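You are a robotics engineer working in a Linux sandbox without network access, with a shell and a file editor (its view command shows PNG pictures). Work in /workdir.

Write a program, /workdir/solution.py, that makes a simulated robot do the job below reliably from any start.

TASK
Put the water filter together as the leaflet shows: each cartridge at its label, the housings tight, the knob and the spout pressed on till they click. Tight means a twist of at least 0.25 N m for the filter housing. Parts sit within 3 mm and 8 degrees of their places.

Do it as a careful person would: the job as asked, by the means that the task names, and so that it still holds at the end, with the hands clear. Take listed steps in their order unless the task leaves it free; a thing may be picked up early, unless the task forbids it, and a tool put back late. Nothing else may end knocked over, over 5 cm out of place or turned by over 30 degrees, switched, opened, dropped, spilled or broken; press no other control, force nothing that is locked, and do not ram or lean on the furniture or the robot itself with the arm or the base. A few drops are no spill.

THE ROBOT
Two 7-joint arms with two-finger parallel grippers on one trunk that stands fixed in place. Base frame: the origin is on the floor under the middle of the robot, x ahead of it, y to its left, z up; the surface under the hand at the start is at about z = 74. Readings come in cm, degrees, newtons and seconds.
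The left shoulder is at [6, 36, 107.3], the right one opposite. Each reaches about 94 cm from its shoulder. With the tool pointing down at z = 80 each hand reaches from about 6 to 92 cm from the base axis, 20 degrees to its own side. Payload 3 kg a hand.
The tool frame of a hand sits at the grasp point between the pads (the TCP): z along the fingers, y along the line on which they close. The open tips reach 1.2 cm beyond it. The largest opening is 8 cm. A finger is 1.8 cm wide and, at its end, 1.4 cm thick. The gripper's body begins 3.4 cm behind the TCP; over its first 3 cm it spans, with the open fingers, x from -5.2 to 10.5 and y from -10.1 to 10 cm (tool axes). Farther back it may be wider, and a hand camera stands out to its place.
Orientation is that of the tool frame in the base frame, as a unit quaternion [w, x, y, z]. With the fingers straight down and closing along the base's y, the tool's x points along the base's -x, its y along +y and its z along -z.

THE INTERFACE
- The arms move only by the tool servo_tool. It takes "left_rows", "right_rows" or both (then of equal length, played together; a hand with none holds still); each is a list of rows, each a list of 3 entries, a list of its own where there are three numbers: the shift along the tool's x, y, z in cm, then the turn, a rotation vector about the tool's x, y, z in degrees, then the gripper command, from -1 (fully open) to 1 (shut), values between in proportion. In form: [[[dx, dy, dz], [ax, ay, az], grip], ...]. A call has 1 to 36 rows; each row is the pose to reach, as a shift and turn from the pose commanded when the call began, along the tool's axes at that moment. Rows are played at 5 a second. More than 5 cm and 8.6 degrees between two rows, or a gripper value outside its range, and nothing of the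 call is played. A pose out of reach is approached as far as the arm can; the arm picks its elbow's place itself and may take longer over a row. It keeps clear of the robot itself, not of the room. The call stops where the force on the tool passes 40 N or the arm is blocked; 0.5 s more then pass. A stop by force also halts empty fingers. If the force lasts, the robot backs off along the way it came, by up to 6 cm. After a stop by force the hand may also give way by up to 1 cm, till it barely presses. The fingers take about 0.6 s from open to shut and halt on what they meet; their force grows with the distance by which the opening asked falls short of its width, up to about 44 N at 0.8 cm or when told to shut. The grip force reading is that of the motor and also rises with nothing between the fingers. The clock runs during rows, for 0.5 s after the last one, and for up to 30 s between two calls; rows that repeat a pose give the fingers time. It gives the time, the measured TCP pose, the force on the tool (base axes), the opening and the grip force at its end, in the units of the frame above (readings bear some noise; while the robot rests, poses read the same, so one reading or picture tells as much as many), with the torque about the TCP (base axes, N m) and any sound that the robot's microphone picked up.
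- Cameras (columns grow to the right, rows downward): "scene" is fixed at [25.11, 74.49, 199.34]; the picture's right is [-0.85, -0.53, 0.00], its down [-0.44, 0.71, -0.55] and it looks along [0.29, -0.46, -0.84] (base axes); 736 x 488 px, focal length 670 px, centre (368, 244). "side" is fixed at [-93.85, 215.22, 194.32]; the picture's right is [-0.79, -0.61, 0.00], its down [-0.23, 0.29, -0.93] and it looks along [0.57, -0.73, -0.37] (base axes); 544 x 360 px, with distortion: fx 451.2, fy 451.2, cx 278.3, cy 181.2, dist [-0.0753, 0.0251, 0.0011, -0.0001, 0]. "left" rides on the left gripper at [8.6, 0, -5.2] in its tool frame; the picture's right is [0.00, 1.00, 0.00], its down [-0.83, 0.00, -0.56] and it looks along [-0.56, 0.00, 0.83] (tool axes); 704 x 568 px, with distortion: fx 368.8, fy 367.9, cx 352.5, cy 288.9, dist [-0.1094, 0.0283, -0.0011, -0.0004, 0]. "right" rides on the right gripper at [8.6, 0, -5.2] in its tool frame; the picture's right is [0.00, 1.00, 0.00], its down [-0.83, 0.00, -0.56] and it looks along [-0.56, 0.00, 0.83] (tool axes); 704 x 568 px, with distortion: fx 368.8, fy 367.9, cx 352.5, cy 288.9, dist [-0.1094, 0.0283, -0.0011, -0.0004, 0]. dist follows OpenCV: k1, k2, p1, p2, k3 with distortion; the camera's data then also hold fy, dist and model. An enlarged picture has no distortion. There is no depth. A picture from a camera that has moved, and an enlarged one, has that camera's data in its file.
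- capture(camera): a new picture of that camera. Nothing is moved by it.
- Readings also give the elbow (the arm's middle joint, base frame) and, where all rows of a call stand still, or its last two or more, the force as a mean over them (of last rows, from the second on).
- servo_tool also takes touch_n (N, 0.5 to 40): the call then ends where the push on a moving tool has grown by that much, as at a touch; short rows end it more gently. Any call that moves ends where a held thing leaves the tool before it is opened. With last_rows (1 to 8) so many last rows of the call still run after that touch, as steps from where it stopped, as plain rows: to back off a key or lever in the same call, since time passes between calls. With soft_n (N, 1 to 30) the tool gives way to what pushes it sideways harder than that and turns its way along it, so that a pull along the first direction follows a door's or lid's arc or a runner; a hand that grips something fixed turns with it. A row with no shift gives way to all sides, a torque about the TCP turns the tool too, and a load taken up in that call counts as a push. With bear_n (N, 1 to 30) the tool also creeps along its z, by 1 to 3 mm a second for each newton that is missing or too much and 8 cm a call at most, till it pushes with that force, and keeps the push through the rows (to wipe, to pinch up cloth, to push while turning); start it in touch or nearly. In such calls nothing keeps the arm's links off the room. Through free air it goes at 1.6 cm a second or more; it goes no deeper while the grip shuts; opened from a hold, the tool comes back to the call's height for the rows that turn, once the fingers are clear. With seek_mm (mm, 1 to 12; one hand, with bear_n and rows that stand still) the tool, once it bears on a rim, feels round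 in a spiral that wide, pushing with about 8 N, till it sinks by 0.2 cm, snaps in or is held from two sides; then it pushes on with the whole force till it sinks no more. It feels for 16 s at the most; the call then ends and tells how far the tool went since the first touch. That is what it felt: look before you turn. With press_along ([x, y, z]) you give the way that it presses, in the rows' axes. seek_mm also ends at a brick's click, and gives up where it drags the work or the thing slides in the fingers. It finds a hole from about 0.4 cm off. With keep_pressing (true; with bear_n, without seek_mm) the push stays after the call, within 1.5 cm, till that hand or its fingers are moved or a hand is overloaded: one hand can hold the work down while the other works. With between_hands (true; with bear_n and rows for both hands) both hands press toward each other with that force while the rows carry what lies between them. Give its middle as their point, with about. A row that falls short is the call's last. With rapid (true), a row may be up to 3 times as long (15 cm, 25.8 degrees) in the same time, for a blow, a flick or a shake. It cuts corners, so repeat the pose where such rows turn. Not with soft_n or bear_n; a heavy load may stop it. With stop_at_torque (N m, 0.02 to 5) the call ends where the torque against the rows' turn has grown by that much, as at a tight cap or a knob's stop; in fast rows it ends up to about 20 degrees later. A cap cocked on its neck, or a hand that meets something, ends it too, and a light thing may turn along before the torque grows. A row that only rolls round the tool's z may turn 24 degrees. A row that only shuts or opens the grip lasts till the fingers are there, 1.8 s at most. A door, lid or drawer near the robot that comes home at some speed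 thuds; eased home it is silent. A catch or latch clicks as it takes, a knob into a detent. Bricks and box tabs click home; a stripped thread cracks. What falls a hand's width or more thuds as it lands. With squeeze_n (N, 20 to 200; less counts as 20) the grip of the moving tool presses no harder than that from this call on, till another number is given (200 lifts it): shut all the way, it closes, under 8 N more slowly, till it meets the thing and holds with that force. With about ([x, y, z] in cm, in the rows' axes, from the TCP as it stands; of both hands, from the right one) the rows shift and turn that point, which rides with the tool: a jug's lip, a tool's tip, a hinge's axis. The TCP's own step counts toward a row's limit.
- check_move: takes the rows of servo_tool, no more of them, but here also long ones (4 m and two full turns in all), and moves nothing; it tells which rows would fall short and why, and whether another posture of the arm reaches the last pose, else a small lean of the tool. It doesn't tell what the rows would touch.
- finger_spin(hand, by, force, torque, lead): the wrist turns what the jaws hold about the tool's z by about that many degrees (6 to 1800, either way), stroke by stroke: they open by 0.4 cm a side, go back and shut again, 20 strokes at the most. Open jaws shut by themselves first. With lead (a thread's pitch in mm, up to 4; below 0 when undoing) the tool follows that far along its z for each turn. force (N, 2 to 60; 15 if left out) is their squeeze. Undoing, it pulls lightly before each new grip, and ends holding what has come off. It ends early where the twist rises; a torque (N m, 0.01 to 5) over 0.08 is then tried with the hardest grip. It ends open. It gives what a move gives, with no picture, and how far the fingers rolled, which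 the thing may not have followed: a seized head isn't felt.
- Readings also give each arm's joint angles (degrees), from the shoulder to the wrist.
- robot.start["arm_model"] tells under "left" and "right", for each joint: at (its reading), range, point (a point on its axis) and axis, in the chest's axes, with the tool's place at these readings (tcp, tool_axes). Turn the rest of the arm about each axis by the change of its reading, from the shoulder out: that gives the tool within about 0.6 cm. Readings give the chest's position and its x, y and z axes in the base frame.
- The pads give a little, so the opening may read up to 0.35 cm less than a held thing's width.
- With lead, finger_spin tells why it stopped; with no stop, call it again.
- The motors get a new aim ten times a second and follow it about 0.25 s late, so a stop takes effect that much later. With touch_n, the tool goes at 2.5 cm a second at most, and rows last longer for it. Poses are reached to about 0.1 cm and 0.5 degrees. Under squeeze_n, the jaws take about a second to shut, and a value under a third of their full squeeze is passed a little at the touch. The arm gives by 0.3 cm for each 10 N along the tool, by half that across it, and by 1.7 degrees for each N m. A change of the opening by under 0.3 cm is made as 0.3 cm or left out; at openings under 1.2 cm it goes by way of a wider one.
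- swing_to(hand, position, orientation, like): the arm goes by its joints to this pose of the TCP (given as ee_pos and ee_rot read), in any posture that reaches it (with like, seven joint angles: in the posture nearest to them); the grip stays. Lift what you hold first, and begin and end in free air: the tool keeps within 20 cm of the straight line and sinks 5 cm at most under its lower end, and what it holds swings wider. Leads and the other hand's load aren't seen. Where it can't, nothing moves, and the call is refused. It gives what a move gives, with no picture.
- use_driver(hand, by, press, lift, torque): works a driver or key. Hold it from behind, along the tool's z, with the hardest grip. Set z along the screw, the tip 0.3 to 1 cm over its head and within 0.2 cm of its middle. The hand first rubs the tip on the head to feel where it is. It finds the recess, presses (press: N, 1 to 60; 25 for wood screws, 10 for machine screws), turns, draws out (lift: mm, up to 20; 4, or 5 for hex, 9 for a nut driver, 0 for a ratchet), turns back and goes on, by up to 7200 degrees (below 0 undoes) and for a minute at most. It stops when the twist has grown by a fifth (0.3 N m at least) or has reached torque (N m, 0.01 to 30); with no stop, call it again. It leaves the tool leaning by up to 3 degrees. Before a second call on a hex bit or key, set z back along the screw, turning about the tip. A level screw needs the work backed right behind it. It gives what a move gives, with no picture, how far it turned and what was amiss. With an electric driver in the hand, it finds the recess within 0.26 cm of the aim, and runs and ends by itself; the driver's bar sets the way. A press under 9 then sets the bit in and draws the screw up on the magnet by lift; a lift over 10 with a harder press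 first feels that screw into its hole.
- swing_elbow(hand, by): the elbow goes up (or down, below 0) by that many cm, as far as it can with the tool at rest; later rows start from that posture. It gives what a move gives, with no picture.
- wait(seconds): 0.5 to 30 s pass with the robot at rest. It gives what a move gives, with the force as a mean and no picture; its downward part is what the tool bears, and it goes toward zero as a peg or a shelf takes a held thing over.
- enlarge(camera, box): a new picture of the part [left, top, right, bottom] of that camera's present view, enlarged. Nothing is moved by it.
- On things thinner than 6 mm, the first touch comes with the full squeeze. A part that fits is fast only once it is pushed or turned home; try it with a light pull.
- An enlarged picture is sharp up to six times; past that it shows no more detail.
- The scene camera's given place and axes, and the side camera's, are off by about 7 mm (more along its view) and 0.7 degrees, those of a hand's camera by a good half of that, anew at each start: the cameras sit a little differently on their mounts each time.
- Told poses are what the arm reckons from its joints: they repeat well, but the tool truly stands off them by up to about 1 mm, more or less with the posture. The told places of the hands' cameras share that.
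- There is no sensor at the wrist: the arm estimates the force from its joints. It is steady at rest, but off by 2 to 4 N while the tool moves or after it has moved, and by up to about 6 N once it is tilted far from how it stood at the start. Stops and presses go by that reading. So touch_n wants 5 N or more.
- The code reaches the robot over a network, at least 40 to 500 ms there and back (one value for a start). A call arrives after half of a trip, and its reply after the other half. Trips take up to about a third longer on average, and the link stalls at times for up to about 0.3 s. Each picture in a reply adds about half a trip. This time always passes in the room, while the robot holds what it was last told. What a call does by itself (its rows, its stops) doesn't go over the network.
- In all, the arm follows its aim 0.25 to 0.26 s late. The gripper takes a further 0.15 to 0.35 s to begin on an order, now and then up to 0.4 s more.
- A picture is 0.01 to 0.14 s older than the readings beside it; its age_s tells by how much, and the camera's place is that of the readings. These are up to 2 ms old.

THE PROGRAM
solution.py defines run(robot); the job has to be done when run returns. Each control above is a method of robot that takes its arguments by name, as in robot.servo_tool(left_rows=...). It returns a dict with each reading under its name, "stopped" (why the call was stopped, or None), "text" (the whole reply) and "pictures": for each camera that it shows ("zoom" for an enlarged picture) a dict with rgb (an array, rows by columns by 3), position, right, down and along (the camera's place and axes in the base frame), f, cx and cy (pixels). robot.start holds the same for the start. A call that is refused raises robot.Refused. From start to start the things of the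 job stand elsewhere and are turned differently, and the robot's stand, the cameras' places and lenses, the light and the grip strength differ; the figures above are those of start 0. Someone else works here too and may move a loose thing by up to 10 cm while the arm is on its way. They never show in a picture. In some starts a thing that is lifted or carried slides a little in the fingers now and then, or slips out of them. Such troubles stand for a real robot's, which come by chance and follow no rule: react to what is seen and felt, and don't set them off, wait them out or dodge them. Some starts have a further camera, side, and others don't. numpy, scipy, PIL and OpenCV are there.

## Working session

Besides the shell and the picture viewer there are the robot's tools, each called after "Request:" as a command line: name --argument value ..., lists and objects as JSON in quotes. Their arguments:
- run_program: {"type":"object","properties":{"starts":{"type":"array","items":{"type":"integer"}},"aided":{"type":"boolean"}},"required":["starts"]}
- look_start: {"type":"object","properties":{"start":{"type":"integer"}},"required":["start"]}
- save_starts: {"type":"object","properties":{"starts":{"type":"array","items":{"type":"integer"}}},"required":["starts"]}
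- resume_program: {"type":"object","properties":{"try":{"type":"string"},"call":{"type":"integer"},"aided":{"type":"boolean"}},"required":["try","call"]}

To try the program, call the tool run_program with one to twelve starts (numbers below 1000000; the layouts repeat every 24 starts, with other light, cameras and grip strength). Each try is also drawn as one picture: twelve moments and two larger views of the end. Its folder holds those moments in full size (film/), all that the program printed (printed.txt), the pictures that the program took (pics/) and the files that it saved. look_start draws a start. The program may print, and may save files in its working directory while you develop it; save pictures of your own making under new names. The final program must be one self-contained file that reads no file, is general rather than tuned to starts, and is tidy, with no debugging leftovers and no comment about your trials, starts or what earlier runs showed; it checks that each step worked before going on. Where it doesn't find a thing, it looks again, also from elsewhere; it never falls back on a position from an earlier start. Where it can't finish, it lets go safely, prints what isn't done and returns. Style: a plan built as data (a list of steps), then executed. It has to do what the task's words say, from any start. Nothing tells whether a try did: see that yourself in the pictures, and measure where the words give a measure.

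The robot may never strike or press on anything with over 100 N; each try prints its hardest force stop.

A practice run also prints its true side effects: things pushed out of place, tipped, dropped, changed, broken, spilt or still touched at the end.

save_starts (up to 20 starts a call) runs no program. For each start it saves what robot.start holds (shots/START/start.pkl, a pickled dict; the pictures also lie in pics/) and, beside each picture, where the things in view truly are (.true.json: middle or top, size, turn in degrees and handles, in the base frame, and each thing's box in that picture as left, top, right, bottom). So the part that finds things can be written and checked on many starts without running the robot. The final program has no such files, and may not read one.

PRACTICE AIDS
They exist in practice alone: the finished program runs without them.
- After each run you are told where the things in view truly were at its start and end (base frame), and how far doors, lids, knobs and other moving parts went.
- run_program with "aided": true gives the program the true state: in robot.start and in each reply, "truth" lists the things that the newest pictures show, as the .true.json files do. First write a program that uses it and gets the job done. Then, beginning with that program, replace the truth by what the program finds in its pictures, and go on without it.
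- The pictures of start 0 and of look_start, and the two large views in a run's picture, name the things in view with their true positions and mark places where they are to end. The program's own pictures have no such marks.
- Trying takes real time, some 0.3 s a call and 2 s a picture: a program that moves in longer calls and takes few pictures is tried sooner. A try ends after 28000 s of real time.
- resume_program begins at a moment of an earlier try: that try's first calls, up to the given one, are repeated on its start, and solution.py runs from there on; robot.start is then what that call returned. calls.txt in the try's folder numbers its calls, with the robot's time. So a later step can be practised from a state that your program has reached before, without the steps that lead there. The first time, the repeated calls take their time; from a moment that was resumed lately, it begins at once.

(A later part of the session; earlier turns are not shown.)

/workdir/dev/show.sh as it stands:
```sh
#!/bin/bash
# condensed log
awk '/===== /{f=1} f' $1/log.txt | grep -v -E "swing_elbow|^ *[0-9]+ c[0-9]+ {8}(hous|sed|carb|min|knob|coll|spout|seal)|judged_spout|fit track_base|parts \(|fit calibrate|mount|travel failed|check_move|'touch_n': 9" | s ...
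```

```bash
cd /workdir; sed -i 's/ {8}(hous/ {7,9}(hous/' dev/show.sh; for s in 24 25 29; do dev/show.sh runs/025_start$s 300 | grep -v -E "^ [0-9]+ c[0-9]+ (hous|sed|carb|min|knob|coll|spout)|track seal|'touch_n': 7} .* w 6\.[67]|seal .*76.3 . tilt 0|move none" | head -48; done
```

```text
 0 c0 ===== seal round neck 3 real 0 cpu 0
 118 c82 move fit 3 left seal [62.48 36.43 76.3 ] cost 1.3 pick[tw -7 lean 0] put[tw 13 lean 0] [69.07 -0.39 78.9 ] 0.4s
122 c85 confirm 0.81
 133 c93 fit see_held seal [93] share 0.73 moved [-0.04 -0.01 0.38] [-0.33 -0.4 -0. ] at [62.52 36.42 78.49] TRUE d [-0.02 0.08 0.11] tilt 1 yaw -95.0 
 142 c98 ######## DROP near [69.41 -0.37 82.68] base-local [5.02 0.34 5.18]
 144 c101 fit see_held seal [101] share 0.06 moved [-0.18 -0.01 -0.23] [ 0.57 0.37 -0. ] at [69.24 -0.46 82.25] TRUE d [-0.14 0.06 -4.55] tilt 0 yaw -69.0 
 144 c101 !!! seal round neck 3: the seal is not seen in the fingers
 219 c154 move mend 3 left seal [69.01 -0.49 77.7 ] cost 1.0 pick[tw -30 lean 0] put[tw -30 lean 0] [69.08 -0.39 78.85] 0.2s
223 c157 confirm 0.75
 228 c160 servo l {'touch_n': 8} [69.1 -0.39 78.85] w 6.6 gf 0.0  5.8:0.0
 237 c166 servo l {'touch_n': 5} [68.87 -0.79 79.17] w 5.3 gf 0.1 
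 241 c167 servo l {'bear_n': 7, 'press_along': [-0.0, 0.0, 1.0]} [69.02 -0.55 79.08] w 5.28 gf 0.2 
 253 c176 fit check_seat seal [172, 176] share 0.82 moved [ 0.12 0.08 -0.22] [ 3.1 2.24 -0. ] at [69.11 -0.38 77.48] TRUE d [0.09 0.08 0.22] tilt 0 yaw -69.0 
 263 c182 move fit 2 left seal [63.22 44.89 76.3 ] cost 1.3 pick[tw -7 lean 0] put[tw 36 lean 0] [68.08 7.99 78.9 ] 0.4s
267 c185 confirm 0.81
 281 c196 fit see_held seal [196] share 0.73 moved [-0.05 -0.01 0.42] [-0.29 -0.25 -0. ] at [63.31 44.88 78.4 ] TRUE d [-0.01 0.12 0.1 ] tilt 0 yaw -95.0 
 288 c200 ######## DROP way [66.67 17.78 85.11] base-local [-13.38 -0.37 7.61]
 290 c203 fit see_held seal [203] share 0.20 moved [0.16 0.02 0.29] [-1.41 1.21 0. ] at [67.93 7.9 81.74] TRUE d [ 1.27 -8.2 -4.04] tilt 0 yaw -69.0 
 290 c203 !!! seal round neck 2: the seal is not seen in the fingers
 364 c255 move fit 2 left seal [61.71 27.96 76.3 ] cost 1.4 pick[tw -7 lean 0] put[tw 36 lean 0] [68.11 8.05 78.9 ] 0.6s
369 c258 confirm 0.79
 381 c268 fit see_held seal [268] share 0.73 moved [ 0. -0.01 0.32] [1.12 0.06 0. ] at [61.66 27.99 78.52] TRUE d [ 0.14 0.11 -0.02] tilt 0 yaw -95.0 
 385 c271 fit see_held seal [271] share 0.75 moved [-0.14 -0.01 0.55] [-0.1 -0.68 -0. ] at [68.31 8.12 81.46] TRUE d [-0.01 -0.02 0.14] tilt 0 yaw -51.0 
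 386 c273 fit see_held seal [273] share 0.19 moved [0.08 0.05 0.18] [-2.22 0.2 -0. ] at [67.97 7.98 81.81] TRUE d [ 0.23 0.02 -4.11] tilt 0 yaw -49.0 
 386 c273 !!! seal round neck 2: the seal is not seen in the fingers
 460 c329 move mend 2 left seal [68.13 7.94 77.7 ] cost 1.1 pick[tw 0 lean 0] put[tw 0 lean 0] [68.13 8.07 78.85] 0.2s
464 c332 confirm 0.74
 470 c335 servo l {'touch_n': 8} [68.16 7.96 78.87] w 6.6 gf 0.1  5.8:0.0
 478 c341 servo l {'touch_n': 5} [68.16 7.67 79.69] w 5.3 gf 0.3 STOP 9 
 481 c342 servo l {'bear_n': 7, 'press_along': [0.0, 0.0, 1.0]} [68.17 7.83 79.08] w 5.23 gf 0.1 
 490 c351 fit check_seat seal [347, 351] share 0.86 moved [ 0.01 0.09 -0.1 ] [ 1.56 1.53 -0. ] at [68.12 8.09 77.6 ] TRUE d [0.08 0.11 0.1 ] tilt 0 yaw -50.0 
 490 c351 !!! seal round neck 1: no part for it can be taken
 533 c392 !!! seal round neck 1: no part for it can be taken
 592 c434 !!! seal round neck 1: no part for it can be taken
 653 c477 !!! seal round neck 1: no part for it can be taken
 713 c520 !!! seal round neck 1: no part for it can be taken
 713 c520 DONE ['seal round neck 3', 'seal round neck 2']
 746 c531 FINAL [-19.42 0.12 -2.2 ] 24
 746 c531 FINAL [4.93 0.14 0.2 ] 0
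 746 c531 FINAL [-3.63 0.08 0.2 ] 0
 746 c531 END real 1005 cpu 181

 0 c0 ===== seal round neck 3 real 0 cpu 1
 117 c75 move fit 3 left seal [74.06 39.04 76.3 ] cost 1.7 pick[tw -7 lean 9] put[tw -25 lean 9] [74.38 -5.98 79.03] 0.4s
122 c78 confirm 0.81
 155 c105 fit see_held seal [105] share 0.72 moved [-0.03 0. 0.13] [-0.17 -1.07 0. ] at [74.12 39.04 78.66] TRUE d [-0.02 0.06 0.04] tilt 0 yaw -97.0 
 161 c109 fit see_held seal [109] share 0.72 moved [-0.08 -0.01 0. ] [0.14 0.03 0. ] at [74.52 -5.99 82.04] TRUE d [-0.02 0.09 0.06] tilt 1 yaw -115.0 
 165 c111 servo l {'touch_n': 7} [74.42 -5.88 79.11] w 5.77 gf 2.3 
 176 c121 fit check_seat seal [117, 121] share 0.83 moved [-0.02 0.03 -0.04] [ 1.29 0.08 -0. ] at [74.53 -5.96 77.66] TRUE d [-0.03 0.06 0.04] tilt 0 yaw -115.0 
 186 c127 move fit 2 left seal [72.08 22.12 76.3 ] cost 1.5 pick[tw 45 lean 0] put[tw -26 lean 0] [73.99 2.5 78.9 ] 0.5s
193 c131 confirm 0.81
 207 c142 fit see_held seal [142] share 0.73 moved [-0.05 0. 0.35] [ 0.15 -0.33 0. ] at [71.99 22.18 78.49] TRUE d [0.01 0.02 0.01] tilt 0 yaw -98.0 
 212 c146 ######## DROP way [72. 22.15 85.17] base-local [-23.24 -0.69 7.67]
 216 c149 fit see_held seal [149] share 0.18 moved [-0.03 -0.01 -0.07] [ 0.85 -0.43 0. ] at [73.97 2.47 81.97] TRUE d [ 0.53 -8.37 -4.27] tilt 0 yaw -115.0 
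 216 c149 !!! seal round neck 2: the seal is not seen in the fingers
 292 c199 move fit 2 left seal [71.99 22.17 76.3 ] cost 1.5 pick[tw 45 lean 0] put[tw -25 lean 0] [73.83 2.51 78.9 ] 0.5s
299 c203 confirm 0.81
 311 c212 fit see_held seal [212] share 0.74 moved [-0.02 0.02 0.27] [-0.49 -0.6 0. ] at [71.93 22.18 78.54] TRUE d [0.07 0.02 0.06] tilt 0 yaw -98.0 
 319 c216 ######## DROP way [73.96 2.45 83.75] base-local [-3.43 0.13 6.25]
 320 c219 fit see_held seal [219] share 0.20 moved [-0.13 -0.01 -0.07] [1.15 0.72 0. ] at [73.83 2.43 82.07] TRUE d [ 0.07 0.17 -4.37] tilt 0 yaw -169.0 
 320 c219 !!! seal round neck 2: the seal is not seen in the fingers
 392 c267 move mend 2 left seal [73.93 2.52 77.7 ] cost 1.2 pick[tw -82 lean 0] put[tw -82 lean 0] [73.81 2.51 78.85] 0.2s
395 c270 confirm 0.73
 404 c276 servo l {'touch_n': 8} [73.87 2.57 78.86] w 6.6 gf 0.1  5.8:0.0
 412 c282 servo l {'touch_n': 5} [74.34 2.56 79.97] w 5.3 gf 0.1 STOP 8 
 415 c283 servo l {'bear_n': 7, 'press_along': [-0.01, 0.0, 1.0]} [74.07 2.52 79.15] w 5.25 gf 0.0 
 427 c291 fit check_seat seal [288, 291] share 0.83 moved [-0.14 0.02 -0.05] [ 2.98 -0.36 -0. ] at [73.86 2.51 77.65] TRUE d [ 0.04 -0.01 0.05] tilt 0 yaw -168.0 
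 436 c297 move fit 1 left seal [73.08 30.59 76.3 ] cost 1.6 pick[tw -30 lean 10] put[tw -11 lean 9] [73.45 10.97 79.03] 0.5s
440 c300 confirm 0.81
 451 c308 fit see_held seal [308] share 0.73 moved [ 0.01 -0.01 0.21] [-0.26 -0.85 -0. ] at [73.08 30.59 78.51] TRUE d [ 0.02 0.01 -0.01] tilt 0 yaw -97.0 
 458 c312 ######## DROP way [73.37 13.42 85.31] base-local [-14.45 0.08 7.81]
 460 c315 fit see_held seal [315] share 0.09 moved [ 0.03 -0. 0.18] [ 0.1 1.48 -0. ] at [73.41 10.93 81.87] TRUE d [ 0.49 -8.43 -4.17] tilt 0 yaw -168.0 
 460 c315 !!! seal round neck 1: the seal is not seen in the fingers
 500 c352 !!! seal round neck 1: no part for it can be taken
 561 c390 !!! seal round neck 1: no part for it can be taken
 620 c427 !!! seal round neck 1: no part for it can be taken
 678 c465 !!! seal round neck 1: no part for it can be taken
 735 c502 !!! seal round neck 1: no part for it can be taken
 735 c502 DONE ['seal round neck 3', 'seal round neck 2']
 767 c513 FINAL [4.93 0.09 0.2 ] 0
 767 c513 FINAL [-20.88 -0.56 -1.5 ] 27
 767 c513 FINAL [-3.49 0.06 0.2 ] 0
 767 c513 END real 1005 cpu 184

 0 c0 ===== seal round neck 3 real 0 cpu 1
 149 c83 move fit 3 right seal [62.93 14.07 76.3 ] cost 1.4 pick[tw -22 lean 0] put[tw 9 lean 0] [ 64.93 -16.05 78.9 ] 0.9s
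155 c86 confirm 0.81
 167 c94 fit see_held seal [94] share 0.74 moved [-0.07 0.01 0.6 ] [ 0.4 -0.31 0. ] at [63. 14.08 78.22] TRUE d [ 0. 0.02 -0.02] tilt 1 yaw -85.0 
 174 c98 ######## DROP way [63.41 7.13 85.05] base-local [-18.22 -0.74 7.55]
 178 c101 fit see_held seal [101] share 0.18 moved [ 0.06 -0. 0.04] [0.06 1.23 0. ] at [ 64.9 -16.07 82.02] TRUE d [-1.5 21.87 -5.52] tilt 57 yaw -70.0 
 178 c101 !!! seal round neck 3: the seal is not seen in the fingers
 278 c158 move fit 3 left seal [62.22 22.57 76.3 ] cost 1.6 pick[tw 44 lean 9] put[tw 9 lean 9] [ 64.93 -16.05 79.03] 0.7s
286 c162 confirm 0.81
 299 c171 fit see_held seal [171] share 0.47 moved [ 0.01 -0. 0.23] [ 0.07 5.81 -0. ] at [62.32 22.54 78.48] TRUE d [-0.02 -0.04 -0.28] tilt 0 yaw -85.0 
 306 c175 fit see_held seal [175] share 0.26 moved [ 0.07 -0.01 0.07] [ 0.55 2.44 -0. ] at [ 64.96 -16.11 81.98] TRUE d [-1.56 21.91 -5.48] tilt 57 yaw -70.0 
 306 c175 !!! seal round neck 3: the seal is not seen in the fingers
 403 c229 move fit 3 left seal [62.31 22.5 76.3 ] cost 1.7 pick[tw 44 lean 9] put[tw 9 lean 9] [ 64.93 -16.04 79.03] 0.7s
412 c234 confirm 0.81
 427 c244 fit see_held seal [244] share 0.71 moved [ 0.01 -0.01 0.16] [ 0.07 -0.6 -0. ] at [62.34 22.48 78.65] TRUE d [-0.04 0.02 -0.05] tilt 0 yaw -85.0 
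 435 c248 ######## DROP way [64.16 -3.98 85.28] base-local [-7.08 -0.36 7.78]
 438 c251 fit see_held seal [251] share 0.12 moved [-0.04 -0.01 -0.04] [ 0.52 0.18 -0. ] at [ 64.9 -16.07 82.01] TRUE d [-0.8 12.07 -3.01] tilt 0 yaw -109.0 
 438 c251 !!! seal round neck 3: the seal is not seen in the fingers
 527 c301 move fit 3 right seal [64.11 -3.99 78.96] cost 1.2 pick[tw -60 lean 0] put[tw 9 lean 0] [ 64.92 -16.04 78.9 ] 0.7s
536 c306 confirm 0.79
 588 c341 fit see_held seal [341] share 0.11 moved [ 0.12 -0.01 -0.06] [ 0.97 -1.43 0. ] at [64.06 -3.94 81.44] TRUE d [ 0.04 -0.16 -2.44] tilt 0 yaw -109.0 
 588 c341 !!! seal round neck 3: the seal is not seen in the fingers
 683 c392 move fit 3 right seal [64.11 -4.11 78.98] cost 1.2 pick[tw -59 lean 0] put[tw 9 lean 0] [ 64.93 -16.04 78.9 ] 0.9s
691 c396 confirm 0.79
 787 c462 !!! seal round neck 3: the seal could not be held
 883 c517 move fit 3 left seal [61.54 31.02 76.3 ] cost 1.8 pick[tw 59 lean 9] put[tw 9 lean 9] [ 64.93 -16.05 79.03] 0.5s
893 c522 confirm 0.81
 951 c559 fit see_held seal [559] share 0.48 moved [-0.07 -0.01 0.07] [ 1.31 5.32 -0. ] at [61.65 31.05 78.73] TRUE d [-0.05 -0.05 -0.23] tilt 0 yaw -86.0 
 962 c564 ######## DROP near [ 64.15 -15.36 82.53] base-local [ 4.28 -0.76 5.03]
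 964 c567 fit see_held seal [567] share 0.27 moved [-0.02 0.01 -0.05] [-0.69 7.18 0. ] at [ 64.95 -16.07 82.09] TRUE d [-0.65 11.77 -3.59] tilt 16 yaw -113.0 
 964 c567 !!! seal round neck 3: the seal is not seen in the fingers
 1056 c618 move fit 3 right seal [64.3 -4.32 78.42] cost 2.6 pick[tw 97 lean 4] put[tw -35 lean 19] [ 64.93 -16.03 79.17] 0.5s
1060 c621 confirm 0.80
 1092 c643 fit see_held seal [643] share 0.72 moved [ 0.07 -0.01 0.29] [-0.01 -0.6 0. ] at [64.32 -4.31 80.66] TRUE d [-0.02 0.01 -0.06] tilt 16 yaw -115.0 
 1100 c648 fit see_held seal [648] share 0.24 moved [-0.06 -0.02 -0.09] [ 1.77 3.44 -0. ] at [ 64.83 -16.03 82.11] TRUE d [-0.53 11.73 -3.61] tilt 16 yaw -120.0 
 1100 c648 !!! seal round neck 3: the seal is not seen in the fingers
 1193 c699 move fit 3 right seal [64.36 -4.31 78.4 ] cost 2.7 pick[tw 97 lean 3] put[tw -35 lean 19] [ 64.92 -16.04 79.17] 0.8s
1198 c703 confirm 0.80
 1280 c753 fit see_held seal [753] share 0.72 moved [ 0.03 -0.01 -0.05] [ 0.18 -1.32 -0. ] at [64.37 -4.3 80.91] TRUE d [ 0.03 -0. -0.01] tilt 16 yaw -120.0 
 1289 c759 fit see_held seal [759] share 0.72 moved [0.05 0.01 0. ] [-0.25 0.21 0. ] at [ 64.88 -16.06 81.95] TRUE d [ 0.02 0.06 -0.05] tilt 1 yaw 108.0 
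 1296 c763 servo r {'touch_n': 7} [ 64.96 -16.1 79.22] w 5.74 gf 0.7 
 1310 c773 fit check_seat seal [770, 773] share 0.86 moved [ 0.02 0.01 -0.09] [ 0.59 0.47 -0. ] at [ 64.9 -16.05 77.61] TRUE d [ 0. -0.05 0.09] tilt 0 yaw 108.0 
 1328 c783 move fit 2 left seal [62.88 16.04 76.13] cost 4.1 pick[tw -89 lean 3] put[tw 39 lean 20] [64.6 -7.56 79.17] 0.7s
1334 c787 confirm 0.81
 1349 c798 fit see_held seal [798] share 0.16 moved [0.18 0.01 0.24] [-0.76 0.84 -0. ] at [62.88 16.28 78.35] TRUE d [ 0.02 -0.38 -2.15] tilt 17 yaw -100.0 
 1349 c798 !!! seal round neck 2: the seal is not seen in the fingers
 1352 c800 DONE ['seal round neck 3']
```

```bash
cd /workdir; cat dev/t_exp1.py | cut -c1-220; grep -h "####" runs/019_start24/log.txt runs/020_start27/log.txt runs/022_*/log.txt | cut -c1-230
```

```text
SETBACKS = 2
_check_seat = Scene.check_seat
def _lax(scene, part, views):
    try: _check_seat(scene, part, views)
    except Setback as e: log('LAX', e)
Scene.check_seat = _lax
def tr(name, p):
    c = _S['truth'].get(_NAMES.get(name, name), [])
    if not c: return None
    t = min(c, key=lambda t: length(np.array(t['centre']) - p)); return t['centre'], t['tilt']
def snap(arm, tag):
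    v = arm.look(); cv2.imwrite('s%04d_%s.jpg' % (v.number, tag), np.clip((v.rgb - 5) * (200 / np.percentile(v.rgb, 98)), 0, 255).astype('u1')[:, :, ::-1]); return v
def st(arm, tag): log('   >', tag, arm.pose.p, 'w', arm.width, 'gf', arm.read('gripper_force'), 'F', arm.read('force'), tr('seal', arm.pose.p))
def cage(arm, job, neck, twist):
    R = tool_axes(twist); arm.opening = 8
    arm.travel(Pose(neck + 6 * Z, R), job.scene.solids()); snap(arm, 'precage')
    arm.line(Pose(neck + 3 * Z, R), step=1); arm.line(Pose(neck + 1.35 * Z, R), step=.4, touch_n=7); st(arm, 'cage down')
    for o in (7.2, 6.7, 6.3, 5.9): arm.grip(o); st(arm, 'cage %.1f' % o)
    arm.grip(6.8); arm.line(Pose(neck + 6 * Z, R), step=1); st(arm, 'caged')
def seal_test(job):
    sc = job.scene; arm = job.arms[0]
    seals = sorted([p for p in sc.loose if p.shape is SEAL], key=lambda p: -p.pose.p[1])
    for k, part in enumerate(seals):
      try:
        log('######## seal', k)
        sc.track(part, job.inspect(arm, part, part)); R = tool_axes(0); c = part.pose.p
        neck = sc.base.place(NECKS[k])
        if k == 0:      # light hold, set on the table, then squash there
            job.take(Move(0, arm, part, Pose(c + .45 * Z, R), None)); job.lift(arm); st(arm, 'lifted')
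            c = np.array([50, 14, TABLE + .2]); arm.travel(Pose(c + 3 * Z, R), sc.solids(), 2.5); snap(arm, 'carried'); st(arm, 'carried')
            arm.line(Pose(c + 1.1 * Z, R), step=.4, touch_n=7); let_go(arm, 6); part = Thing(SEAL, level(*c)); sc.loose.append(part)
            sc.track(part, job.inspect(arm, part, part)); c = part.pose.p
            pick = job.reach(Move(0, arm, part, Pose(c + 1.05 * Z, R), None), 6.8)
            arm.line(pick.shifted(1 * Z), step=1); arm.line(pick.shifted(-.4 * Z), step=.15, touch_n=5); st(arm, 'touch')
            arm.line(arm.pose.shifted(.12 * Z)); st(arm, 'eased')
        else:           # tips level with the ring's underside, lift it just clear of the peg, squash
            pick = job.reach(Move(0, arm, part, Pose(c + (.95 if k == 1 else .85) * Z, R), None), 6.7)
            arm.line(pick, step=.5); arm.settle(pick); take_lightly(arm, SEAL); st(arm, 'light')
            arm.line(pick.shifted(.55 * Z), step=.15); st(arm, 'raised')
        sc.loose.remove(part)
        if k == 2:
            for o in (5.3, 4.8, 4.3, 3.8, 3.3, 2.9): arm.grip(o); st(arm, 'squash %.1f' % o)
        arm.grip(0, squeeze_n=20); arm.pause(); st(arm, 'squashed'); snap(arm, 'squashed')
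        arm.line(arm.pose.shifted(2.5 * Z), step=.5); st(arm, 'lifted'); snap(arm, 'lifted')
        if arm.width < 1: arm.grip(8); continue
        arm.travel(Pose(neck + 6 * Z, R), sc.solids(), 2.5); st(arm, 'over'); snap(arm, 'over')
        arm.line(Pose(neck + 2.7 * Z, R), step=.4, touch_n=7); st(arm, 'down')
        for o in ((3, 3.5, 4, 4.5, 5, 5.4, 5.8, 6.6) if k != 1 else (5.8, 6.6)): arm.grip(o); st(arm, 'open %.1f' % o)
        arm.line(Pose(neck + 6 * Z, R), step=1); log('neck', neck); st(arm, 'released')
        cage(arm, job, neck, 0); cage(arm, job, neck, 75); snap(arm, 'end'); st(arm, 'end')
      except Setback as e:
        log('SETBACK', e); job.recover()
def light_stats(job):
    sc = job.scene; arm = job.arms[0]; R = tool_axes(0)
    for part, hold in zip([p for p in sc.loose if p.shape is SEAL], (.25, .45, .7)):
      try:
        sc.track(part, job.inspect(arm, part, part))
        for o in (5.80, 5.78, 5.79, 5.77, 5.78, 5.76, 5.75, 5.73):
            pick = job.reach(Move(0, arm, part, Pose(part.pose.p + hold * Z, R), None), 6.7)
            arm.line(pick, step=.7); arm.settle(pick); arm.grip(o); rec = []
            def note(): t = tr('seal', arm.pose.p); rec.append('%.2f/%.1f/%.1f' % (arm.width, arm.read('gripper_force'), arm.pose.p[2] - t[0][2]))
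            note(); arm.pause(); note()
            if arm.read('gripper_force') < 15:
                arm.line(pick.shifted(.7 * Z), step=.25); note()
                for _ in range(3): arm.pause(2.5); note()
                arm.line(pick, step=.3)
            log('#### hold %.2f cmd %.2f' % (hold, o), *rec); arm.grip(6.7); arm.line(pick.shifted(6 * Z), step=1.2)
      except Setback as e:
        log('SETBACK', e); job.recover()
def _run(robot):
    global PLAN
    job = Job(robot); job.survey(); x, y, _ = job.scene.base.p
    mode = min({'seal': (65.7, 0), 'light': (68, -11), 'roll': (68.6, 4.6), 'last': (64.8, -11), 'last2': (65, 5)}.items(), key=lambda m: np.hypot(m[1][0] - x, m[1][1] - y))[0]
    log('MODE', mode)
    if mode == 'seal': seal_test(job)
    elif mode == 'light': light_stats(job); seal_test(job)
    elif mode == 'roll':
        job.carry_out(PLAN[6:9])
        for s in PLAN[9:]: job.carry_out([s])
    else:
        for s in PLAN[9:]: job.carry_out([s])
    for arm in job.arms: arm.park(job.scene.solids())
  124 c91   #### cmd 5.64 0.0s 5.76/4.6/[0.1] 1.0s 5.60/0.2/[0.7] 2.6s 5.60/0.1/[1.8] end [ 0.1 -0.1  0. ] 0
  137 c102  #### cmd 5.30 0.0s 5.69/17.0/[0.1] 1.7s 5.36/17.1/[0.3] 3.2s 5.29/0.0/[6.0] end [ 0.2  0.1 -0.1] 16
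  155 c117  #### cmd 5.70 0.0s 5.77/1.9/[0.1] 1.2s 5.71/0.7/[0.5] 2.8s 5.69/0.1/[1.7] end [ 0.  -0.3  0. ] 18
  180 c136  #### cmd 5.70 0.0s 5.80/2.7/[0.0] 1.2s 5.72/0.9/[0.5] 2.8s 5.75/1.7/[0.6] 3.9s 5.75/1.7/[0.6] 5.7s 5.75/1.1/[0.6] 7.4s 5.75/1.7/[0.6] end [-0.1  0.   0. ] 8
  139 c96   #### cmd 5.66 0.0s 5.64/40.1/[0.2] end [0. 0. 0.] 0
  150 c104  #### cmd 5.72 0.0s 5.68/40.3/[0.2] end [0. 0. 0.] 0
  163 c114  #### cmd 5.64 0.0s 5.74/6.2/[0.2] 1.0s 5.60/0.8/[0.4] 2.7s 5.59/0.1/[1.8] end [ 0.  -0.1  0. ] 0
  178 c126  #### cmd 5.50 0.0s 5.66/13.4/[0.1] 1.0s 5.36/0.2/[1.0] 2.8s 5.36/0.1/[1.7] end [-0.1 -0.2  0. ] 0
  189 c134  #### cmd 5.00 0.0s 5.62/42.7/[0.1] end [-0.1 -0.1  0. ] 0
  201 c143  #### cmd 5.62 0.0s 5.74/12.0/[0.1] 1.0s 5.47/0.7/[0.6] 2.7s 5.45/0.0/[1.7] end [-0.1 -0.1  0. ] 0
  218 c157  #### cmd 5.58 0.0s 5.72/6.0/[0.1] 0.9s 5.59/0.6/[0.4] 2.6s 5.59/0.9/[0.8] 3.9s 5.59/1.3/[1.1] 5.8s 5.57/0.0/[1.8] end [-0.1 -0.2  0. ] 0
  231 c166  #### cmd 5.30 0.0s 5.68/24.3/[0.2] end [-0.1 -0.1  0. ] 0
  246 c178  #### cmd 5.68 0.0s 5.76/5.1/[0.2] 1.0s 5.66/0.8/[0.6] 2.7s 5.64/0.1/[1.8] end [-0.1 -0.1  0. ] 0
  260 c189  #### cmd 5.70 0.0s 5.74/0.0/[0.3] 1.4s 5.74/0.0/[2.7] end [-0.1 -0.1  0. ] 0
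  285 c207  #### cmd 5.50 0.0s 5.72/15.6/[0.1] 1.0s 5.36/0.8/[1.0] 2.7s 5.34/0.0/[1.8] end [0.1 0.  0. ] 0
  297 c216  #### cmd 5.30 0.0s 5.72/25.8/[0.1] end [0. 0. 0.] 0
  310 c226  #### cmd 5.66 0.0s 5.66/41.5/[0.1] end [0. 0. 0.] 0
  323 c236  #### cmd 5.00 0.0s 5.59/43.1/[0.1] end [0. 0. 0.] 0
  345 c252  #### cmd 5.72 0.0s 5.74/1.2/[0.2] 1.3s 5.74/0.5/[0.2] 3.1s 5.74/0.5/[0.2] 4.4s 5.74/0.6/[0.2] 6.3s 5.74/0.5/[0.2] 8.3s 5.74/0.9/[0.2] end [0.  0.1 0. ] 0
  357 c261  #### cmd 5.62 0.0s 5.60/40.6/[0.2] end [0.  0.1 0. ] 0
  380 c277  #### cmd 5.70 0.0s 5.74/0.8/[0.2] 1.3s 5.74/0.6/[0.2] 3.0s 5.74/0.6/[0.2] 4.3s 5.74/0.6/[0.2] 6.3s 5.74/0.7/[0.2] 8.2s 5.74/1.4/[0.2] end [0.  0.1 0. ] 0
  393 c287  #### cmd 5.58 0.0s 5.68/5.0/[0.1] 1.0s 5.24/0.0/[0.6] 2.7s 5.62/0.3/[1.8] end [-0.1  0.2  0. ] 0
  415 c303  #### cmd 5.68 0.0s 5.68/2.4/[0.2] 1.3s 5.66/1.8/[0.3] 3.0s 5.66/0.9/[0.3] 4.3s 5.68/2.1/[0.4] 6.2s 5.66/1.8/[0.5] 8.1s 5.66/1.6/[0.6] end [-0.2  0.2  0.1] 2
  437 c319  #### cmd 5.64 0.0s 5.74/5.6/[0.1] 1.0s 5.62/0.7/[0.5] 2.7s 5.62/0.5/[0.5] 4.0s 5.62/0.6/[0.6] 5.9s 5.62/1.1/[0.6] 7.8s 5.62/0.3/[0.6] end [-0.2  0.2  0. ] 0
  469 c341  #### cmd 5.70 0.0s 5.74/1.5/[0.1] 1.3s 5.74/2.1/[0.1] 3.0s 5.74/1.8/[0.2] 4.4s 5.74/1.8/[0.1] 6.3s 5.74/1.7/[0.1] 8.2s 5.74/1.3/[0.1] end [-0.1  0.1  0. ] 0
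  488 c355  #### cmd 5.62 0.0s 5.72/8.9/[0.1] 1.0s 5.53/0.6/[0.3] 2.7s 5.53/0.9/[0.4] 4.1s 5.53/0.5/[0.4] 6.0s 5.53/0.4/[0.8] 7.9s 5.53/0.7/[0.8] end [-0.1  0.   0. ] 0
  503 c367  #### cmd 5.50 0.0s 5.68/12.5/[0.1] 0.9s 5.40/0.5/[0.7] 2.6s 5.40/0.0/[1.8] end [0.  0.2 0. ] 0
  522 c380  #### cmd 5.64 0.0s 5.74/4.8/[0.2] 1.0s 5.62/0.8/[0.6] 2.7s 5.62/0.5/[0.6] 4.1s 5.62/0.3/[0.6] 6.0s 5.62/0.6/[0.6] 7.9s 5.62/1.4/[0.6] end [0.  0.2 0. ] 0
  532 c388  #### cmd 5.00 0.0s 5.60/38.8/[0.1] end [0.  0.2 0. ] 0
  547 c400  #### cmd 5.58 0.0s 5.72/7.7/[0.2] 1.0s 5.59/1.5/[0.5] 2.7s 5.57/0.2/[1.8] end [-0.1  0.2  0. ] 0
  560 c410  #### cmd 5.66 0.0s 5.76/4.7/[0.1] 1.1s 5.66/1.1/[0.5] 2.8s 5.66/0.2/[1.1] 4.1s 5.66/0.1/[1.8] end [-0.1  0.2  0. ] 0
  571 c419  #### cmd 5.30 0.0s 5.62/23.0/[0.1] end [-0.1  0.2  0. ] 0
  584 c429  #### cmd 5.72 0.0s 5.68/40.0/[0.2] end [-0.1  0.2  0. ] 0
  594 c436  #### cmd 5.68 0.0s 5.64/40.6/[0.1] end [-0.1  0.2  0. ] 0grep: runs/019_start24/log.txt: No such file or directory
grep: runs/020_start27/log.txt: No such file or directory
```

```bash
cd /workdir; ls; wc -l src/*
```

```text
build.sh
dev
exp
lib.py
m.py
pics
runs
shots
solution.py
src
start0
v
   18 src/00_head.py
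  130 src/10_geometry.py
  313 src/20_arm.py
  292 src/30_vision.py
   73 src/40_shapes.py
  205 src/50_parts.py
  146 src/60_scene.py
  200 src/70_planning.py
  137 src/80_fitting.py
  265 src/90_job.py
 1779 total
```

```bash
cd /workdir; cat src/90_job*
```

```text
# ------------------------------------------------------------------------------------- the job

SETBACKS = 8
MOVES = 12
UNSEEN = [block((30, -200, 0), (200, 200, 92)), block((76, -200, 0), (200, 200, 101)), block((-100, -200, 0), (200, -52, 300))]
CLUTTER = block((30, -200, 0), (200, 200, 87))

# For the left hand, and mirrored for the right: a target from the base's middle, distance, twist and slant.
SURVEY = [((0, 30, -2), 48, 0, 20), ((2, 36, -2), 45, 45, 32), ((2, 20, -2), 45, -35, 30), ((11, 30, -2), 40, 0, 18),
          ((-18, 20, -2), 45, 0, 8)]
CALIBRATION = [((-2.5, 2, 0), *way) for way in ((36, 0, 20), (27, -50, 35), (28, 35, 35), (20, 0, 30), (22, -20, 12), (30, -85, 28))]


class Job:
    def __init__(self, robot):
        self.arms = [Arm(robot, name) for name in ("left", "right")]
        self.scene = Scene()
        self.cartridges = None
        self.lost = True
        self.done = []

    def make_room(self, arm, solids):
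        for other in self.arms:
            if other is not arm:
                other.park(solids)

    def tour(self, arm, poses, solids, enough=None):
        """The views from those of these poses that the arm gets to."""
        self.make_room(arm, solids)
        views = []
        for pose in poses:
            if len(views) != enough:
                with suppress(Setback):
                    arm.travel(pose, solids)
                    if arm.opening < FULL_OPENING:
                        arm.grip(FULL_OPENING)
                    views.append(arm.look())
        return views

    def unseen(self):
        """The room to keep out of while it is not known where things are."""
        return UNSEEN if self.cartridges is None else self.scene.solids() + UNSEEN[:1]

    def round_base(self, arm, ways):
        return [viewpoint(self.scene.base.p + np.multiply(target, (1, arm.side, 1)), distance, arm.side * twist, slant)
                for target, distance, twist, slant in ways]

    def survey(self):
        """Looks over the whole table with both hands and finds everything anew."""
        scene, views, solids = self.scene, [], self.unseen()
        for arm in self.arms:
            views += self.tour(arm, [viewpoint(np.array([68, 4 * arm.side, BASE_TOP]), 46, 0, 25)], solids)
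            if self.cartridges is None:
                scene.spot_base(views)
            views += self.tour(arm, self.round_base(arm, SURVEY), solids)
        scene.find_fixtures(views)
        if self.cartridges is None:
            self.cartridges = scene.read_labels(self.calibrate(self.arms[1]) + self.calibrate(self.arms[0]))
            for view in views:
                view.update()
        scene.find_base(views)
        scene.refit_fixtures(views)
        scene.find_parts(views)
        self.lost = False

    def calibrate(self, arm):
        """Finds how the hand's camera sits, from the base's labels seen from several sides."""
        scene = self.scene
        spout = Thing(SPOUT, scene.fixtures[SPOUT_BOARD].times(level(*HOLDER + SPOUT.half * Z)))
        views = self.tour(arm, self.round_base(arm, CALIBRATION), scene.solids() + spout.solids() + [CLUTTER])
        pose, share = fit_outline(scene.base, BASE.outline, views, (1, 1, 0.03, FIXED, FIXED, 3),
                                  (1.2, 1, 0.7, 0.5, 0.3, 0.2, 0.12, 0.1), calibrate=True)
        if len(views) < 4 or share < 0.6:
            raise Setback(f"the {arm.name} camera could not be calibrated")
        scene.fixtures[BASE] = Pose(np.append(pose.p[:2], BASE_TOP), pose.R)
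        centre_camera(arm, views)
        return views

    def inspect(self, arm, thing, without):
        """Two close views of a part, from different sides."""
        poses = viewpoints(arm, thing.balls[::3, :3], self.scene.solids(), self.scene.solids(without), 4)
        return self.tour(arm, poses, self.scene.solids(), 2)

    def kind_for(self, step):
        return step.kind or self.cartridges[np.argmin(length(np.array(NECKS) - step.seat))]

    def choose(self, steps, parts, near=None):
        """The best next move, to a step's seat if that can be, else toward a better grip; the near arm is favoured."""
        ways = ((mending_moves, self.mend), (moves_to_seat, self.fit), (moves_to_table, self.set_down), (rolling_moves, self.roll))
        for (planner, make), step in product(ways, steps):
            seat = self.scene.base.times(level(*step.seat + step.rest * Z))
            found = [move for arm, part in product(self.arms, parts) if part.shape is self.kind_for(step)
                     for move in planner(self.scene, arm, part, seat)]
            if found:
                return make, min(found, key=lambda move: move.cost - 2 * (move.arm is near)), step
        return None, None, None

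    def reach(self, move):
        """Goes over the part and sees that it is still there; gives the tool's pose at it."""
        arm, part = move.arm, move.part
        grip = part.pose.inverse().times(move.pick)
        arm.opening = move.opening
        arm.travel(move.pick.shifted(RISES[-1] * way_up(move.pick.R)), self.scene.solids())
        self.scene.confirm(part, arm.look())
        return part.pose.times(grip)

    def straddle(self, move):
        """Brings the open fingers down on either side of the part."""
        arm, kind = move.arm, move.part.shape
        pick = self.reach(move)
        if not arm.line(pick.shifted(1.5 * way_up(pick.R)), step=0.5, touch_n=9) or not arm.line(pick, step=0.4, touch_n=7):
            arm.shunned.append(pick)
            raise Setback(f"the fingers met something on their way to the {kind.name}")
        arm.settle(pick)

    def take(self, move):
        """Goes to the part and grips it."""
        arm, part, kind = move.arm, move.part, move.part.shape
        planned = part.pose.p
        self.straddle(move)
        (take_firmly if kind is not SEAL else take_by_wall if move.opening < 2 else take_lightly)(arm, kind)
        held = arm.pose.inverse().times(part.pose)
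        held.p[1] = move.pick.local(planned)[1]
        arm.held, arm.source = Thing(kind, held), move._replace(pick=arm.pose)
        self.scene.loose.remove(part)

    def lift(self, arm):
        arm.line(arm.pose.shifted((4.5 if arm.held.shape is SPOUT else 2.5) * way_up(arm.pose.R)), step=0.5)
        check_hold(arm)
        if arm.held.shape is SEAL:
            self.scene.see_held(arm, arm.look())

    def line_up(self, arm, put, step):
        """Brings the held part right over its seat, by pictures of both; gives the tool's pose at the seat."""
        scene = self.scene
        seat, hover = level(*step.seat + step.rest * Z), (step.entry - step.rest + 1.5) * Z
        goal = scene.base.times(aim(arm, put, seat))
        arm.travel(goal.shifted(hover), scene.solids(), step=2.5)
        for _ in range(4):
            view = arm.look()
            scene.see_held(arm, view)
            scene.track_base([view if arm.held.shape.hole else view.without([arm.pose.place(arm.held.balls[:, :3])])], scene.solids())
            goal = scene.base.times(aim(arm, put, seat))
            off = length(goal.shifted(hover).p - arm.pose.p)
            arm.line(goal.shifted(hover), step=1)
            if off < 0.4:
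                break
        arm.settle(goal.shifted(hover))
        return goal

    def fit(self, move, step):
        """Takes the part, fits it and sees that it sits."""
        arm = move.arm
        put = self.scene.base.inverse().times(move.put)
        self.take(move)
        goal = self.scene.base.times(aim(arm, put, level(*step.seat + step.rest * Z)))
        if length((goal.p - arm.pose.p)[:2]) < 0.4:
            goal = Pose(np.append(arm.pose.p[:2], goal.p[2]), arm.pose.R)
        else:
            self.lift(arm)
            goal = self.line_up(arm, put, step)
        step.fit(arm, goal)
        if arm.held:
            let_go(arm, step.entry + 3)
        self.check(arm, step)

    def mend(self, move, step):
        """Gets a seal that lies on its neck to drop round it."""
        self.straddle(move)
        across = move.put.R[:, 1]
        work_down(move.arm, move.put, across * np.sign(across @ (move.pick.p - move.put.p + 3 * move.part.pose.R[:, 2])))
        self.scene.loose.remove(move.part)
        self.check(move.arm, step)

    def set_down(self, move, step):
        """Takes the part and sets it on the table, to be taken anew."""
        arm, scene = move.arm, self.scene
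        target = move.put.times(move.pick.inverse()).times(move.part.pose)
        self.take(move)
        self.lift(arm)
        arm.travel(move.put.shifted(3 * Z), scene.solids(), step=2.5)
        scene.see_held(arm, arm.look())
        goal = aim(arm, move.put, target)
        arm.line(goal.shifted(1.5 * Z), step=1)
        lower(arm, goal)
        scene.loose.append(Thing(move.part.shape, at_rest(move.part.shape, arm.pose.times(arm.held.pose))))
        let_go(arm, RISES[-1])

    def roll(self, move, step):
        """Rolls a lying part a little way under the shut fingers."""
        arm, stroke = move.arm, move.put.p - move.pick.p
        pick = self.reach(move)
        arm.line(pick.shifted(1.5 * way_up(pick.R)), step=1)
        arm.line(pick.shifted(-0.5 * Z), step=0.3, touch_n=5)
        arm.line(arm.pose.shifted(stroke), step=0.25, bear_n=6, press_along=downward(arm))
        arm.line(arm.pose.shifted(4 * Z), step=0.5)
        move.part.pose = move.part.pose.shifted(stroke / 2)

    def check(self, arm, step):
        """Sees that the part is at its seat."""
        scene = self.scene
        part = Thing(self.kind_for(step), level(*step.seat))
        scene.fitted.append(part)
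        seen = Thing(part.shape, scene.base.times(part.pose))
        views = self.inspect(arm, seen, part)
        scene.fitted.remove(part)
        scene.track_base(scene.masked(views), scene.solids() + seen.solids())
        scene.check_seat(part, views)
        scene.fitted.append(part)
        self.done.append(step.name)

    def advance(self, steps):
        """Makes one move toward these steps."""
        if self.lost:
            self.survey()
        _, move, _ = self.choose(steps, self.scene.loose)
        if move is None:
            raise Setback("no part for it can be taken")
        self.scene.track(move.part, self.inspect(move.arm, move.part, move.part))
        make, move, step = self.choose(steps, [move.part], move.arm)
        if move:
            self.make_room(move.arm, self.scene.solids())
            make(move, step)

    def recover(self):
        """Puts back what a hand holds and gets the hands clear of the table."""
        self.lost = True
        for arm in self.arms:
            if arm.held:
                with suppress(Setback):
                    check_hold(arm)
                    arm.travel(arm.source.pick.shifted(4.5 * Z), self.scene.solids(), step=2.5)
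                    (slip_on if arm.held.shape is SPOUT else lower)(arm, arm.source.pick)
                let_go(arm, RISES[-1])
            elif arm.pose.p[2] < 92:
                arm.grip(min(arm.width + 1.2, FULL_OPENING))
                arm.line(arm.pose.shifted(4 * way_up(arm.pose.R)), step=1.2)

    def carry_out(self, panel):
        """Does the steps of one panel of the leaflet, in any order; tells whether all are done."""
        setbacks = 0
        for _ in range(MOVES * len(panel)):
            steps = [step for step in panel if step.name not in self.done]
            if not steps or setbacks >= SETBACKS:
                break
            try:
                self.advance(steps)
            except Setback as setback:
                print(f"{steps[0].name}: {setback}")
                setbacks += 1
                self.recover()
        return all(step.name in self.done for step in panel)


def run(robot):
    job = Job(robot)
    for _, panel in groupby(PLAN, key=lambda step: step.panel):
        if not job.carry_out(list(panel)):
            print("Not done:", "; ".join(step.name for step in PLAN if step.name not in job.done))
            break
    for arm in job.arms:
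        with suppress(Setback):
            arm.park(job.scene.solids() or UNSEEN)
```

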